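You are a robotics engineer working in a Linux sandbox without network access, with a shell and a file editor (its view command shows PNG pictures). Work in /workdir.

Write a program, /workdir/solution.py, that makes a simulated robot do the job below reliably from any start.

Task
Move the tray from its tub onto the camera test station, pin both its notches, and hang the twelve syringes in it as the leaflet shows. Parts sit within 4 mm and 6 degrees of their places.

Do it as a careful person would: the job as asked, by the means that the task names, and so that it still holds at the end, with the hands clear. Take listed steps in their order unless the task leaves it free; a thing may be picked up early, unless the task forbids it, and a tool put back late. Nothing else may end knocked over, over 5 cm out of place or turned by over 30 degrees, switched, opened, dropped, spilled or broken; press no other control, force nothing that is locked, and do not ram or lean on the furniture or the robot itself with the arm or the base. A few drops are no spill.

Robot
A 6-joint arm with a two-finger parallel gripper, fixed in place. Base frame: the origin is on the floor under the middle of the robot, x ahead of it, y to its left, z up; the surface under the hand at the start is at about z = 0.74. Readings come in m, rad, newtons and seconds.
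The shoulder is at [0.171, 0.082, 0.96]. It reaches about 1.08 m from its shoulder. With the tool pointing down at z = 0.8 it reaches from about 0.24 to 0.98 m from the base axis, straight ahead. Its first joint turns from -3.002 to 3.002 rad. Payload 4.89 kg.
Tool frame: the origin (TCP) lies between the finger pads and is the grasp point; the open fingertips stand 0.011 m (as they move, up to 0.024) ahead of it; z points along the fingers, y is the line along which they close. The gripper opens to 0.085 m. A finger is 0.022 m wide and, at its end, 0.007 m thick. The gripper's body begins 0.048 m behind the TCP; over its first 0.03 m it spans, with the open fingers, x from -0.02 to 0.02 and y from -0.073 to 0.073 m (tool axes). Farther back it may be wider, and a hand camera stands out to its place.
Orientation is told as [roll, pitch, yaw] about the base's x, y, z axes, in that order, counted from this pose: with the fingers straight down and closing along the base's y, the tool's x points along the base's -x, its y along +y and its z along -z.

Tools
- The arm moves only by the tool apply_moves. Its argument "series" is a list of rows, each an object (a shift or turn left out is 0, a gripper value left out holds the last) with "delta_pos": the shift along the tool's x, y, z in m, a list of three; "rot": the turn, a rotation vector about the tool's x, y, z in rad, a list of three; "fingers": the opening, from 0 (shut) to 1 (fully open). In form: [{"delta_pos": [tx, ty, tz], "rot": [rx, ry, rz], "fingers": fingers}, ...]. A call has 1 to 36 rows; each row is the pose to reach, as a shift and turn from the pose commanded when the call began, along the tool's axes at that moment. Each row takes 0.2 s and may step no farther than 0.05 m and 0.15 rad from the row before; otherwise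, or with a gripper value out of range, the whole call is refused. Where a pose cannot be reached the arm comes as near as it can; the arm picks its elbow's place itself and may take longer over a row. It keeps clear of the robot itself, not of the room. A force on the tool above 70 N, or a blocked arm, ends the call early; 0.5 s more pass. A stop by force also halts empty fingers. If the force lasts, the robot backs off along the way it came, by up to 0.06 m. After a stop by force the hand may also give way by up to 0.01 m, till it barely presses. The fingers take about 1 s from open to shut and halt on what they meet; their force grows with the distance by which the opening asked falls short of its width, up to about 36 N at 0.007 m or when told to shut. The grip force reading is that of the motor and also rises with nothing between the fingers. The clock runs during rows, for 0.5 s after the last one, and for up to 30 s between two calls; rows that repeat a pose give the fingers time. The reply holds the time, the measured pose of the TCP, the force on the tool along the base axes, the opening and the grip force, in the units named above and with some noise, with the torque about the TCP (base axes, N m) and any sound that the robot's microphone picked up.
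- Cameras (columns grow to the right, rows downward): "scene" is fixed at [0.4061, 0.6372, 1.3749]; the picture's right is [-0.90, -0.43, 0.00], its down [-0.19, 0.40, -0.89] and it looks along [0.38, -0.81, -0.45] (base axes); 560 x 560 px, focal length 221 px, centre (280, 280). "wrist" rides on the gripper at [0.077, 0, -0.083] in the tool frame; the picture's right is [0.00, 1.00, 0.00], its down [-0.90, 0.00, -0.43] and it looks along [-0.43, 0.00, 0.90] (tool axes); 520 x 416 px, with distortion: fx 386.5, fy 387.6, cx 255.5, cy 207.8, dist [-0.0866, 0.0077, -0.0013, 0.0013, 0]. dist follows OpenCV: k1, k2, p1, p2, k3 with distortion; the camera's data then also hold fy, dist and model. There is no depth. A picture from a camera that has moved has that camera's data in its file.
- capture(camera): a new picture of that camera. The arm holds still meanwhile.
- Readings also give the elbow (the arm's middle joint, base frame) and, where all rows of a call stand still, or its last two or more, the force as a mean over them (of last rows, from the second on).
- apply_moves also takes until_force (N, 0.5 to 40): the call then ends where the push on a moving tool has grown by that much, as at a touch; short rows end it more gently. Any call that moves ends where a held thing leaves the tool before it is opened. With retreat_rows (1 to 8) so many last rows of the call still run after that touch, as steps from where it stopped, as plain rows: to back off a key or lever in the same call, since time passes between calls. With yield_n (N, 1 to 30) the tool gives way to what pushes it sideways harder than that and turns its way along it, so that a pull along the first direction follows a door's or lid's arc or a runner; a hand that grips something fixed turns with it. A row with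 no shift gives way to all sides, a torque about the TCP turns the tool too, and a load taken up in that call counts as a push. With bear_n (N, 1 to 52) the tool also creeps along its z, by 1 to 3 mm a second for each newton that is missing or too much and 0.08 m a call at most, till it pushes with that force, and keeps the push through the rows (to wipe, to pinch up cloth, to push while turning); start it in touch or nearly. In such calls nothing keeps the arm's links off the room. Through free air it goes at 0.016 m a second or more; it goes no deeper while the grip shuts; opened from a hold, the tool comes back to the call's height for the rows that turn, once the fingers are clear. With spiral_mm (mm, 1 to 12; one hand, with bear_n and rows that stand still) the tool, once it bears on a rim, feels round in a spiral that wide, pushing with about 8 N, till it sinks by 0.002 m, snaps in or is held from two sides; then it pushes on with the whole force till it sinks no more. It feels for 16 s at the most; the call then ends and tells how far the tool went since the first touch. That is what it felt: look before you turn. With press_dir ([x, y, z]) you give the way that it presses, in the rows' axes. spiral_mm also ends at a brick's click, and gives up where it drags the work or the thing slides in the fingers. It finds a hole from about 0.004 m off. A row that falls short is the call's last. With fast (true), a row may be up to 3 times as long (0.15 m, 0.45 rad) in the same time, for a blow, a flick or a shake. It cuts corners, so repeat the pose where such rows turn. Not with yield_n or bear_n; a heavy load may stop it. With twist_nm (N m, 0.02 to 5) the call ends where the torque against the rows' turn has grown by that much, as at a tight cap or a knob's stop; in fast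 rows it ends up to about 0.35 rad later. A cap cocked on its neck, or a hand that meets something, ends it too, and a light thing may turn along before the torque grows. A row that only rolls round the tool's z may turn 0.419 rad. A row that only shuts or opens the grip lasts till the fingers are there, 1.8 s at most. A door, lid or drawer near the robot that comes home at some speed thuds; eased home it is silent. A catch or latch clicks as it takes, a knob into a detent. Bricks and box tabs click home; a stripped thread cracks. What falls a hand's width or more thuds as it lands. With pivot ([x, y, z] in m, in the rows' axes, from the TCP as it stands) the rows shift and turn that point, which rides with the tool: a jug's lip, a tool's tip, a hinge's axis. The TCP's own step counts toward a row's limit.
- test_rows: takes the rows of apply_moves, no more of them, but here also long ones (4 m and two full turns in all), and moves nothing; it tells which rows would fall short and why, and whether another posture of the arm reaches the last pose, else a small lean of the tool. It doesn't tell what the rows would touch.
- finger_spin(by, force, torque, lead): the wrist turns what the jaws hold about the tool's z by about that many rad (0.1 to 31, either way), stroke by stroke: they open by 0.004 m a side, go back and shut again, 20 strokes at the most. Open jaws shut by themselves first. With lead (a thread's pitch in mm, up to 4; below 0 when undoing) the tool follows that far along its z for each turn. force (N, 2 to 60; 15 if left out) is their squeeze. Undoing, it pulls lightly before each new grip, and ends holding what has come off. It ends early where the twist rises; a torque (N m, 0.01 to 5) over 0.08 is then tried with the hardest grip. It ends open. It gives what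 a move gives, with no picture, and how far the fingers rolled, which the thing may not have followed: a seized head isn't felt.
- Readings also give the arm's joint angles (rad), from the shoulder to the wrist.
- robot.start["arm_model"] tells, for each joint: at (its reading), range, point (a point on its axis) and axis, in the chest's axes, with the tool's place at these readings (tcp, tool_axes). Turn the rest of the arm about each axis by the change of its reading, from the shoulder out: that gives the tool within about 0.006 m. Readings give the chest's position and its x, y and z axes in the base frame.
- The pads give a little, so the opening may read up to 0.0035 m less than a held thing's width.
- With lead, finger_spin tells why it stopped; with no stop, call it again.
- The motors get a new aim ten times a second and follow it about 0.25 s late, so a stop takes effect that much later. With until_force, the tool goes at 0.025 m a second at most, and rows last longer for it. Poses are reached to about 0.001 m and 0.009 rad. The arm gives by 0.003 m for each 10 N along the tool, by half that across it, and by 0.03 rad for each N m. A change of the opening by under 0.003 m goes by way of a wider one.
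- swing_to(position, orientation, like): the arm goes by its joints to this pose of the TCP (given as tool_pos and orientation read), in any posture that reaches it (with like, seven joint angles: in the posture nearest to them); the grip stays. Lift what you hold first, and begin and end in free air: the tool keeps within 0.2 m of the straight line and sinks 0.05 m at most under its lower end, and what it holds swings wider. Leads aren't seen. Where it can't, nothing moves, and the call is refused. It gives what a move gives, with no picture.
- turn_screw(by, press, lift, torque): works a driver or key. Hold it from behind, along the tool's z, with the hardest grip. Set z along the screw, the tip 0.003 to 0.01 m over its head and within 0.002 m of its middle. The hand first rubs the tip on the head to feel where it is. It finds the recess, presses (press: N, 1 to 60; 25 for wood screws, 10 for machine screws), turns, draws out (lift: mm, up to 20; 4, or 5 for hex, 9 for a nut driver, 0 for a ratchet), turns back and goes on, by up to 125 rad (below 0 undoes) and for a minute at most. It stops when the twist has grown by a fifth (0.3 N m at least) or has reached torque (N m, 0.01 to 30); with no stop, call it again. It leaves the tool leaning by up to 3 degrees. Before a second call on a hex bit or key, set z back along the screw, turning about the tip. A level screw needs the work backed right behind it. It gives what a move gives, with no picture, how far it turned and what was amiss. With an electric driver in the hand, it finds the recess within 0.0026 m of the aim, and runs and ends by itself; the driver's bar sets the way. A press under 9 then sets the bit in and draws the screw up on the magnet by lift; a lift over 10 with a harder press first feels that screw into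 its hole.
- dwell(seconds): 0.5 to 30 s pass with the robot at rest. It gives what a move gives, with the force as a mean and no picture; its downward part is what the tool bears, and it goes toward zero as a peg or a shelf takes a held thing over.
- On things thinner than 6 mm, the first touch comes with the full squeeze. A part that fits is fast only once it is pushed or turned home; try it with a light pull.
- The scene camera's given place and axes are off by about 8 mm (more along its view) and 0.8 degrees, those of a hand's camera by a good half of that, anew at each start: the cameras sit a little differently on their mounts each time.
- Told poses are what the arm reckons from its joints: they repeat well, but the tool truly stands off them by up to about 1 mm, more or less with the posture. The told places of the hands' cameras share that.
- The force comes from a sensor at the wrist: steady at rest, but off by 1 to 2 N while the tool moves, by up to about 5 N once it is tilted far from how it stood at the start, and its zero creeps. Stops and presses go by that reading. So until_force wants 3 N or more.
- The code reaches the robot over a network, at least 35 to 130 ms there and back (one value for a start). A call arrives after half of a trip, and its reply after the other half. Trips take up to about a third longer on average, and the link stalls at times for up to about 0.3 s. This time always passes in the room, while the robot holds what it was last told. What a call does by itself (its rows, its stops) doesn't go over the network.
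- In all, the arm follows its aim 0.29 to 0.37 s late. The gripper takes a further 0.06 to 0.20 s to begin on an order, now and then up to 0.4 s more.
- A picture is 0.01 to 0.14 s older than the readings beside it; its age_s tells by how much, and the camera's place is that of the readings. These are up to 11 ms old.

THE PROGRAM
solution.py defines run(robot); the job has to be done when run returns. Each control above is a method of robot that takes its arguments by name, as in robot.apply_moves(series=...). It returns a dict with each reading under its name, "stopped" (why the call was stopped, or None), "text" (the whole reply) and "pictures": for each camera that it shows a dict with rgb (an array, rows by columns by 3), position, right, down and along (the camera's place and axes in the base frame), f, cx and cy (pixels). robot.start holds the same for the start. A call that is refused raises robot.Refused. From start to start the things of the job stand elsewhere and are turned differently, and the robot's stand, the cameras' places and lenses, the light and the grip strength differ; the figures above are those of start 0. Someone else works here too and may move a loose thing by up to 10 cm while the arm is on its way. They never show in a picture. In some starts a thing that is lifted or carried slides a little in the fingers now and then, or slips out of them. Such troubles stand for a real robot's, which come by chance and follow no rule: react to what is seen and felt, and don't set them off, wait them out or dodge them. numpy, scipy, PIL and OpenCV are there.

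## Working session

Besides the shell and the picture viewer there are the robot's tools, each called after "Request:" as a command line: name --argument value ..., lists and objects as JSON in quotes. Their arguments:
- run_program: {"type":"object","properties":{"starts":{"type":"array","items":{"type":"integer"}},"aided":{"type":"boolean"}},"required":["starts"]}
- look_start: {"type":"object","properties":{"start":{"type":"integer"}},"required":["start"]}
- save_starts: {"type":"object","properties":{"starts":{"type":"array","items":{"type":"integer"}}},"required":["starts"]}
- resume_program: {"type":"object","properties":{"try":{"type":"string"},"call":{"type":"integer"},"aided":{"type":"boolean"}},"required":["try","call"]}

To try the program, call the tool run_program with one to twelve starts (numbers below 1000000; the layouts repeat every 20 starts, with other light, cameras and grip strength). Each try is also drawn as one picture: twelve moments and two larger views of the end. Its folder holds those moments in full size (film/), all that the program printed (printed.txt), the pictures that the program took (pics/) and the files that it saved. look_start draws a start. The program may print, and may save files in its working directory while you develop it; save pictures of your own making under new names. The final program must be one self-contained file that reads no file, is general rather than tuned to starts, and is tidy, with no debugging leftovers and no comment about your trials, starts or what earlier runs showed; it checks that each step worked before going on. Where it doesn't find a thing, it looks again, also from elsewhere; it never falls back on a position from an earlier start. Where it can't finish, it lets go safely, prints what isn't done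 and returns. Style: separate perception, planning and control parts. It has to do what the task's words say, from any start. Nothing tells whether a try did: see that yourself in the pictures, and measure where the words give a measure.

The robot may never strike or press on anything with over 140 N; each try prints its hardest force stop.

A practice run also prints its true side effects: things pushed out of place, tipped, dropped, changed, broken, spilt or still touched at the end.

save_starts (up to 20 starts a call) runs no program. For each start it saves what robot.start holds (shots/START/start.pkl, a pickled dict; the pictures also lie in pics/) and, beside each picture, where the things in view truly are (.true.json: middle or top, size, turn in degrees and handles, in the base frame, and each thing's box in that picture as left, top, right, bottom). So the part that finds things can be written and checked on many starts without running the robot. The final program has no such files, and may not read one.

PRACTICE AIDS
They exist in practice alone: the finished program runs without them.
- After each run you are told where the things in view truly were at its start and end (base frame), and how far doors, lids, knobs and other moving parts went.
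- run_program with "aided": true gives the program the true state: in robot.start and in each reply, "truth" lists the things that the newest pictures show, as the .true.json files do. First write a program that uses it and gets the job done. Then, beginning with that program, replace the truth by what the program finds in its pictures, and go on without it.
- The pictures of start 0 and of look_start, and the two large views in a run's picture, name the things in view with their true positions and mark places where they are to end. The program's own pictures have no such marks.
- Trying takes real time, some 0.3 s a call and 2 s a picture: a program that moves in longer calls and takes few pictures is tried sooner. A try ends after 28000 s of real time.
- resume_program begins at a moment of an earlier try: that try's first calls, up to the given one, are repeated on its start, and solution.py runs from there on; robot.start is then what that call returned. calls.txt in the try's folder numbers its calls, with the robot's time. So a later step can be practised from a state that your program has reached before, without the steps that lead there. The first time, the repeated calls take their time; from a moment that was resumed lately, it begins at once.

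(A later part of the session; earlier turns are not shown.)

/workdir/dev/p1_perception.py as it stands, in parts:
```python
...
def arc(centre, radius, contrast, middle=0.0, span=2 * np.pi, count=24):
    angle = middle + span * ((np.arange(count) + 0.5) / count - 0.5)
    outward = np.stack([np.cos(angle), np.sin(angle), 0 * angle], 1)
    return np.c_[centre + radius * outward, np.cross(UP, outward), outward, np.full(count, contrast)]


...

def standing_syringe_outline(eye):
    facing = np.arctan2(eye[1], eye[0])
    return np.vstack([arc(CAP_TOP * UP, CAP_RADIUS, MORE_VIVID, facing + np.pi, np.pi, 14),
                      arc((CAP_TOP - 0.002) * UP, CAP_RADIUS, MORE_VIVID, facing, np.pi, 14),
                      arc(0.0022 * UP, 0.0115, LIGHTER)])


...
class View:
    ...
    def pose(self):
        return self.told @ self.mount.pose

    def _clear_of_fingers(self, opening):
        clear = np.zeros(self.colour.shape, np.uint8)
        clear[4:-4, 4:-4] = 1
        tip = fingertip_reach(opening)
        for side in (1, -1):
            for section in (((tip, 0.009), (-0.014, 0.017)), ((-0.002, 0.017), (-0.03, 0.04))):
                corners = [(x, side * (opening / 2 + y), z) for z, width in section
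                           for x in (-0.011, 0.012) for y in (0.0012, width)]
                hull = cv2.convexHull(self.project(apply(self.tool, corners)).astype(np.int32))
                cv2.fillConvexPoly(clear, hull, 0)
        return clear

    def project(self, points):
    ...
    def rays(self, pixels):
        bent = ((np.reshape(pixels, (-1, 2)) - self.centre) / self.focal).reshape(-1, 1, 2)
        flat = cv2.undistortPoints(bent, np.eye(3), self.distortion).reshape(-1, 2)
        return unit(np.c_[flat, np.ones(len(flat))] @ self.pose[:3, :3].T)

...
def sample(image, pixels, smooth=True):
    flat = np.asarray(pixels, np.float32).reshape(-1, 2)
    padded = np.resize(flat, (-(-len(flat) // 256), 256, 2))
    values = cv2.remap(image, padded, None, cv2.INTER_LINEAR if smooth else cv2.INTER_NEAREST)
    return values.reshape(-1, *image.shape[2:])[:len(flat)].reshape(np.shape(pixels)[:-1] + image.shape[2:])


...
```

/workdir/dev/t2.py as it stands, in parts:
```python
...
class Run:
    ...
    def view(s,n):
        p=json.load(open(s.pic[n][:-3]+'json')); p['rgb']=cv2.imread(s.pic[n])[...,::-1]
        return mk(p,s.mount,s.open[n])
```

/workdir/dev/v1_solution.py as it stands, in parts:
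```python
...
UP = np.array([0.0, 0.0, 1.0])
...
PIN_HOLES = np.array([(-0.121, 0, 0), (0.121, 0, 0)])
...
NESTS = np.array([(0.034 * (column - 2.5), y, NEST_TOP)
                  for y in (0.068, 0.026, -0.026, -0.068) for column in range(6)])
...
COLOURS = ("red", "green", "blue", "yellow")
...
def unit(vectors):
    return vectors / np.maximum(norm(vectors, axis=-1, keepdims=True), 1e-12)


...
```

View /workdir/tmp/m.png

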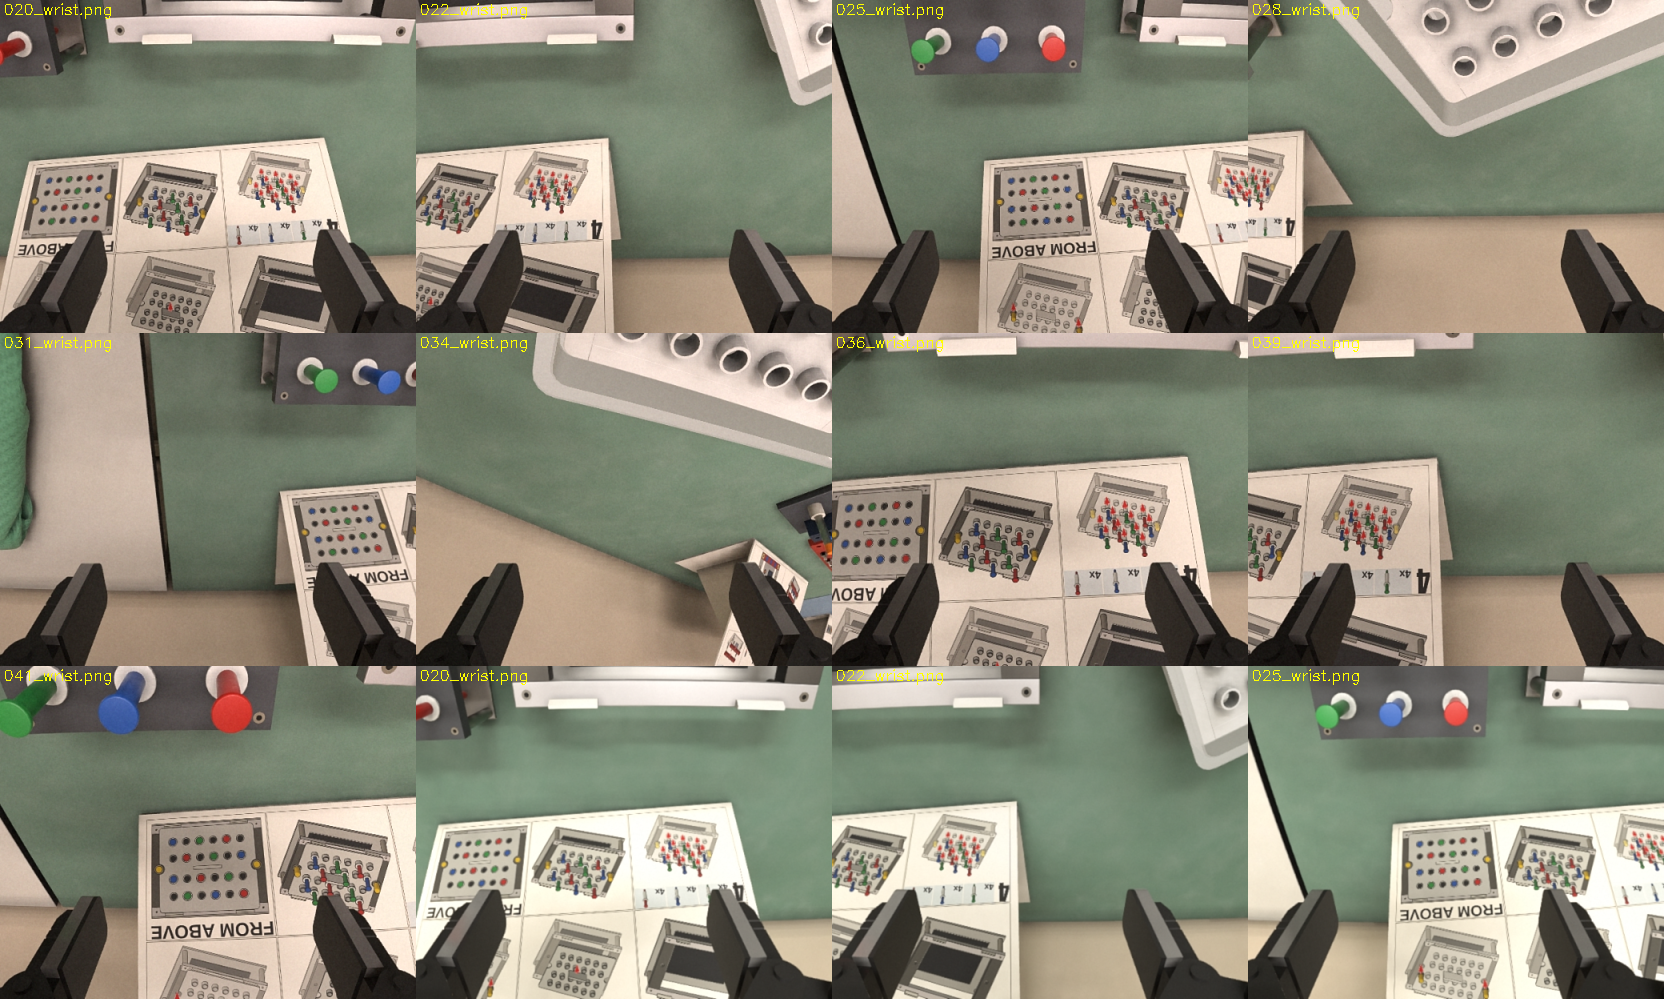

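```bash
cd /workdir; cat > /tmp/a.py <<'E'
__name__='x'; exec(open('/workdir/dev/t2.py').read())
V=[]
for d in sorted(glob.glob('/workdir/runs/00[789]_*')+glob.glob('/workdir/runs/010_*')):
    r=Run(d)
    V+=[(d[-10:],n,r.view(n)) for n in r.after if any(t.startswith('leaflet') for t in r.after[n])]
def grids(view, rightward):
    darkest = np.log(view.rgb.min(2) + 25)
    blobs = cv2.GaussianBlur(darkest, (0, 0), 4.0) - cv2.GaussianBlur(darkest, (0, 0), 1.8)
    rows, columns = np.nonzero((blobs == maximum_filter(blobs, 7)) & (blobs > 0.06) & (view.clear > 0))
    dots = np.c_[columns, rows].astype(float)
    yellow = (view.colour == COLOURS.index("yellow")).astype(np.uint8)
    _, _, stats, centres = cv2.connectedComponentsWithStats(yellow)
    pins = centres[1:][(stats[1:, cv2.CC_STAT_AREA] > 8) & (stats[1:, cv2.CC_STAT_AREA] < 400)]
    grid = NESTS[:, :2] / norm(PIN_HOLES[1] - PIN_HOLES[0]); best=0
    for left, right in itertools.permutations(pins, 2):
        across, span = right - left, norm(right - left)
        if not 45 < span < 260 or unit(np.diff(view.rays([left, right]), axis=0))[0] @ rightward < 0.5:
            continue
        guesses = np.array([(left + right) / 2 + grid @ [across, shear * across + squash * across[::-1] * (1, -1)]
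                            for shear in np.arange(-0.6, 0.61, 0.075) for squash in np.arange(0.55, 1.3, 0.06)])
        gaps = norm(guesses[:, :, None] - dots, axis=3)
        places = guesses[np.minimum(gaps.min(2), 0.06 * span).sum(1).argmin()]
        for tolerance in (0.06 * span, 0.04 * span, 1.2 + 0.008 * span):
            gaps = norm(places[:, None] - dots, axis=2)
            close = gaps.min(1) < tolerance
            if close.sum() < 16:
                break
            mapping, _ = cv2.findHomography(grid[close], dots[gaps.argmin(1)[close]])
            places = cv2.perspectiveTransform(grid[None], mapping)[0]
        if close.all():
            return places, blobs[tuple(dots[gaps.argmin(1)].astype(int).T[::-1])].min(), sorted(stats[1:,4][np.argsort(norm(centres[1:]-(left+right)/2,axis=1))[:2]])
        best=max(best,close.sum())
    return None,best,len(pins)
PAT={0:0,2:2,4:1,7:1,9:0,11:2,12:2,14:1,16:0,19:0,21:1,23:2}; full=np.array([k in PAT for k in range(24)])
for d,n,v in V:
    rw=-v.pose[:3,0]; places,b,a=grids(v,rw)
    if places is None: print(d,n,'none',b,a); continue
    tints = sample(cv2.GaussianBlur(v.tints, (0, 0), 0.8), places)[:, :3].max(1)
    between=(places[:-1]+places[1:])[np.arange(23)%6!=5]/2
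    grey=np.median(sample(v.rgb,between),0)
    c=sample(cv2.GaussianBlur(v.rgb,(0,0),0.8),places)/grey; s=np.sort(c,1); t=(s[:,2]-s[:,1])/(s[:,2]+0.1)
    print(d,n,round(float(b),2),a,'old',tints[~full].max().round(2),tints[full].min().round(2),'new',t[~full].max().round(2),t[full].min().round(2),all(c[k].argmax()==PAT[k] for k in PAT),grey.round())
E
python3 /tmp/a.py 2>&1 | sed 's/np.int32//g'
```

```text
07_start14 15 0.34 [(60), (62)] old 0.02 0.37 new 0.03 0.35 True [178. 175. 170.]
008_start0 15 0.31 [(52), (57)] old 0.04 0.34 new 0.02 0.33 True [144. 140. 132.]
008_start1 15 0.3 [(53), (59)] old 0.04 0.29 new 0.01 0.32 True [206. 200. 182.]
008_start1 17 none 15 4
008_start1 19 0.32 [(55), (60)] old 0.04 0.32 new 0.01 0.34 True [201. 193. 177.]
008_start2 15 0.33 [(57), (58)] old 0.02 0.35 new 0.02 0.33 True [162. 160. 155.]
008_start3 17 0.34 [(58), (59)] old 0.03 0.37 new 0.03 0.34 True [192. 190. 185.]
008_start4 15 0.34 [(51), (62)] old 0.04 0.36 new 0.02 0.37 True [145. 141. 134.]
008_start5 17 0.34 [(54), (59)] old 0.03 0.35 new 0.01 0.34 True [182. 178. 169.]
008_start6 17 0.34 [(48), (53)] old 0.01 0.35 new 0.03 0.34 True [159. 158. 155.]
008_start7 17 0.28 [(53), (56)] old 0.05 0.31 new 0.02 0.29 True [169. 164. 152.]
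09_start10 15 0.34 [(50), (53)] old 0.05 0.32 new 0.03 0.32 True [182. 185. 187.]
09_start11 17 0.34 [(52), (53)] old 0.02 0.32 new 0.03 0.31 True [141. 145. 144.]
09_start12 17 0.3 [(35), (53)] old 0.03 0.31 new 0.02 0.3 True [144. 145. 137.]
09_start13 15 0.34 [(54), (56)] old 0.04 0.36 new 0.01 0.34 True [191. 186. 175.]
09_start15 17 0.36 [(53), (56)] old 0.02 0.35 new 0.03 0.33 True [165. 169. 166.]
09_start16 17 0.35 [(54), (54)] old 0.02 0.35 new 0.04 0.35 True [148. 145. 143.]
09_start17 15 0.3 [(61), (63)] old 0.04 0.33 new 0.02 0.33 True [155. 151. 139.]
09_start18 15 0.36 [(44), (46)] old 0.02 0.34 new 0.03 0.33 True [172. 170. 169.]
09_start19 15 0.3 [(56), (57)] old 0.07 0.33 new 0.03 0.33 True [146. 137. 130.]
09_start20 15 0.31 [(65), (66)] old 0.05 0.31 new 0.03 0.34 True [165. 160. 142.]
009_start8 15 0.35 [(56), (59)] old 0.01 0.36 new 0.03 0.34 True [164. 163. 158.]
009_start9 17 0.33 [(48), (53)] old 0.04 0.35 new 0.02 0.34 True [163. 159. 155.]
010_start2 15 0.34 [(57), (57)] old 0.02 0.36 new 0.02 0.34 True [163. 161. 156.]
10_start21 15 0.31 [(49), (51)] old 0.11 0.32 new 0.04 0.34 True [178. 162. 149.]
10_start21 17 none 12 4
10_start21 19 0.32 [(53), (57)] old 0.11 0.34 new 0.03 0.35 True [180. 164. 150.]
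10_start21 21 none 0 1
10_start21 23 0.31 [(57), (59)] old 0.1 0.33 new 0.04 0.35 True [180. 164. 151.]
10_start21 25 none 0 0
10_start21 27 0.28 [(60), (76)] old 0.11 0.35 new 0.03 0.37 True [158. 144. 132.]
10_start21 29 none 15 3
10_start21 31 0.27 [(75), (82)] old 0.1 0.35 new 0.02 0.38 True [158. 144. 131.]
10_start22 15 0.32 [(53), (60)] old 0.04 0.35 new 0.01 0.36 True [158. 154. 145.]
10_start23 17 0.33 [(61), (62)] old 0.02 0.37 new 0.02 0.36 True [191. 188. 178.]
10_start24 17 0.31 [(61), (66)] old 0.04 0.33 new 0.01 0.36 True [165. 162. 147.]
10_start25 17 0.31 [(64), (72)] old 0.05 0.33 new 0.02 0.35 True [177. 169. 153.]
10_start26 15 0.36 [(51), (54)] old 0.04 0.35 new 0.04 0.34 True [167. 173. 172.]
10_start27 17 0.33 [(57), (59)] old 0.02 0.35 new 0.01 0.34 True [147. 145. 137.]
10_start28 17 0.32 [(62), (68)] old 0.04 0.35 new 0.01 0.34 True [170. 167. 155.]
10_start29 15 0.33 [(59), (67)] old 0.02 0.37 new 0.03 0.35 True [191. 189. 182.]
010_start7 17 0.28 [(54), (54)] old 0.04 0.31 new 0.01 0.29 True [169. 163. 152.]
010_start9 17 0.33 [(51), (52)] old 0.05 0.36 new 0.03 0.34 True [163. 158. 154.]
```

```bash
cd /workdir; cat > /tmp/a.py <<'E'
__name__='x'; exec(open('/workdir/dev/t2.py').read())
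for d in sorted(glob.glob('/workdir/runs/00[89]_*')+glob.glob('/workdir/runs/010_*')):
    r=Run(d); out={}
    for n in r.after:
        t=[t for t in r.after[n] if t.startswith('standing')]
        if not t: continue
        v=r.view(n); c=t[0].split()[-1]; k=COLOURS.index(c)
        p=v.tool[:3,3]; 
        # the head is the blob of that colour nearest to the picture point under the tool
        new='010' in d; dz={'yellow':(0.06 if new else 0.055)+0.033-0.0375}.get(c,(0.06+0.034 if new else 0.055+0.042)-0.0445)
        px=v.project(np.vstack([arc(p-dz*UP,rr,0,count=12)[:,:3] for rr in (0.004,0.002)]))
        out.setdefault(c,[]).append(np.percentile(sample(v.tints,px)[:,k],25))
    v=r.view(17); g=v.tints[...,1]; 
    print(d[-10:],{c:round(float(min(x)),2) for c,x in sorted(out.items())},'bench',np.percentile(g,80).round(2))
E
python3 /tmp/a.py
```

```text
008_start0 {'blue': 0.4, 'green': 0.42, 'red': 0.64, 'yellow': 0.6} bench 0.11
008_start1 {'blue': 0.37, 'green': 0.44, 'red': 0.64, 'yellow': 0.6} bench 0.13
008_start2 {'blue': 0.01, 'green': 0.41, 'red': 0.63, 'yellow': 0.58} bench 0.08
008_start3 {'blue': 0.42, 'green': 0.41, 'red': 0.65, 'yellow': 0.6} bench 0.08
008_start4 {'blue': 0.4, 'green': 0.41, 'red': 0.64, 'yellow': 0.59} bench 0.1
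008_start5 {'blue': 0.4, 'green': 0.42, 'red': 0.64, 'yellow': 0.6} bench 0.11
008_start6 {'blue': 0.37, 'green': 0.37, 'red': 0.58, 'yellow': 0.55} bench 0.08
008_start7 {'blue': 0.1, 'green': 0.43, 'red': 0.65, 'yellow': 0.6} bench 0.12
09_start10 {'blue': 0.44, 'green': 0.38, 'red': 0.63, 'yellow': 0.61} bench 0.05
09_start11 {'blue': 0.4, 'green': 0.37, 'red': 0.59, 'yellow': 0.6} bench 0.06
09_start12 {'blue': 0.35, 'green': 0.38, 'red': 0.57, 'yellow': 0.57} bench 0.1
09_start13 {'blue': 0.4, 'green': 0.42, 'red': 0.65, 'yellow': 0.61} bench 0.11
09_start15 {'blue': 0.42, 'green': 0.41, 'red': 0.63, 'yellow': 0.62} bench 0.08
09_start16 {'blue': 0.37, 'green': -0.03, 'red': 0.57, 'yellow': 0.54} bench 0.07
09_start17 {'blue': 0.36, 'green': 0.42, 'red': 0.63, 'yellow': 0.59} bench 0.12
09_start18 {'blue': 0.43, 'green': 0.39, 'red': 0.64, 'yellow': 0.59} bench 0.06
09_start19 {'blue': 0.38, 'green': 0.4, 'red': 0.64, 'yellow': 0.57} bench 0.11
09_start20 {'blue': 0.37, 'green': 0.45, 'red': 0.62, 'yellow': 0.62} bench 0.13
009_start8 {'blue': 0.41, 'green': 0.4, 'red': 0.63, 'yellow': 0.61} bench 0.08
009_start9 {'blue': 0.38, 'green': 0.06, 'red': 0.6, 'yellow': 0.56} bench 0.08
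010_start2 {'blue': 0.4, 'green': 0.4, 'red': 0.63, 'yellow': 0.61} bench 0.08
10_start21 {'blue': 0.38, 'green': 0.43, 'red': 0.66, 'yellow': 0.57} bench 0.09
10_start22 {'blue': 0.39, 'green': 0.41, 'red': 0.63, 'yellow': 0.6} bench 0.12
10_start23 {'blue': 0.4, 'green': 0.41, 'red': 0.63, 'yellow': 0.6} bench 0.11
10_start24 {'blue': 0.38, 'green': 0.42, 'red': 0.63, 'yellow': 0.62} bench 0.14
10_start25 {'blue': 0.37, 'green': -0.03, 'red': 0.65, 'yellow': 0.61} bench 0.12
10_start26 {'blue': 0.42, 'green': 0.38, 'red': 0.61, 'yellow': 0.62} bench 0.07
10_start27 {'blue': -0.12, 'green': 0.42, 'red': 0.61, 'yellow': 0.61} bench 0.12
10_start28 {'blue': 0.38, 'green': 0.41, 'red': 0.63, 'yellow': 0.6} bench 0.13
10_start29 {'blue': 0.4, 'green': 0.41, 'red': 0.62, 'yellow': 0.61} bench 0.1
010_start7 {'blue': 0.12, 'green': 0.43, 'red': 0.63, 'yellow': 0.61} bench 0.12
010_start9 {'blue': 0.39, 'green': 0.38, 'red': 0.59, 'yellow': 0.55} bench 0.08
```

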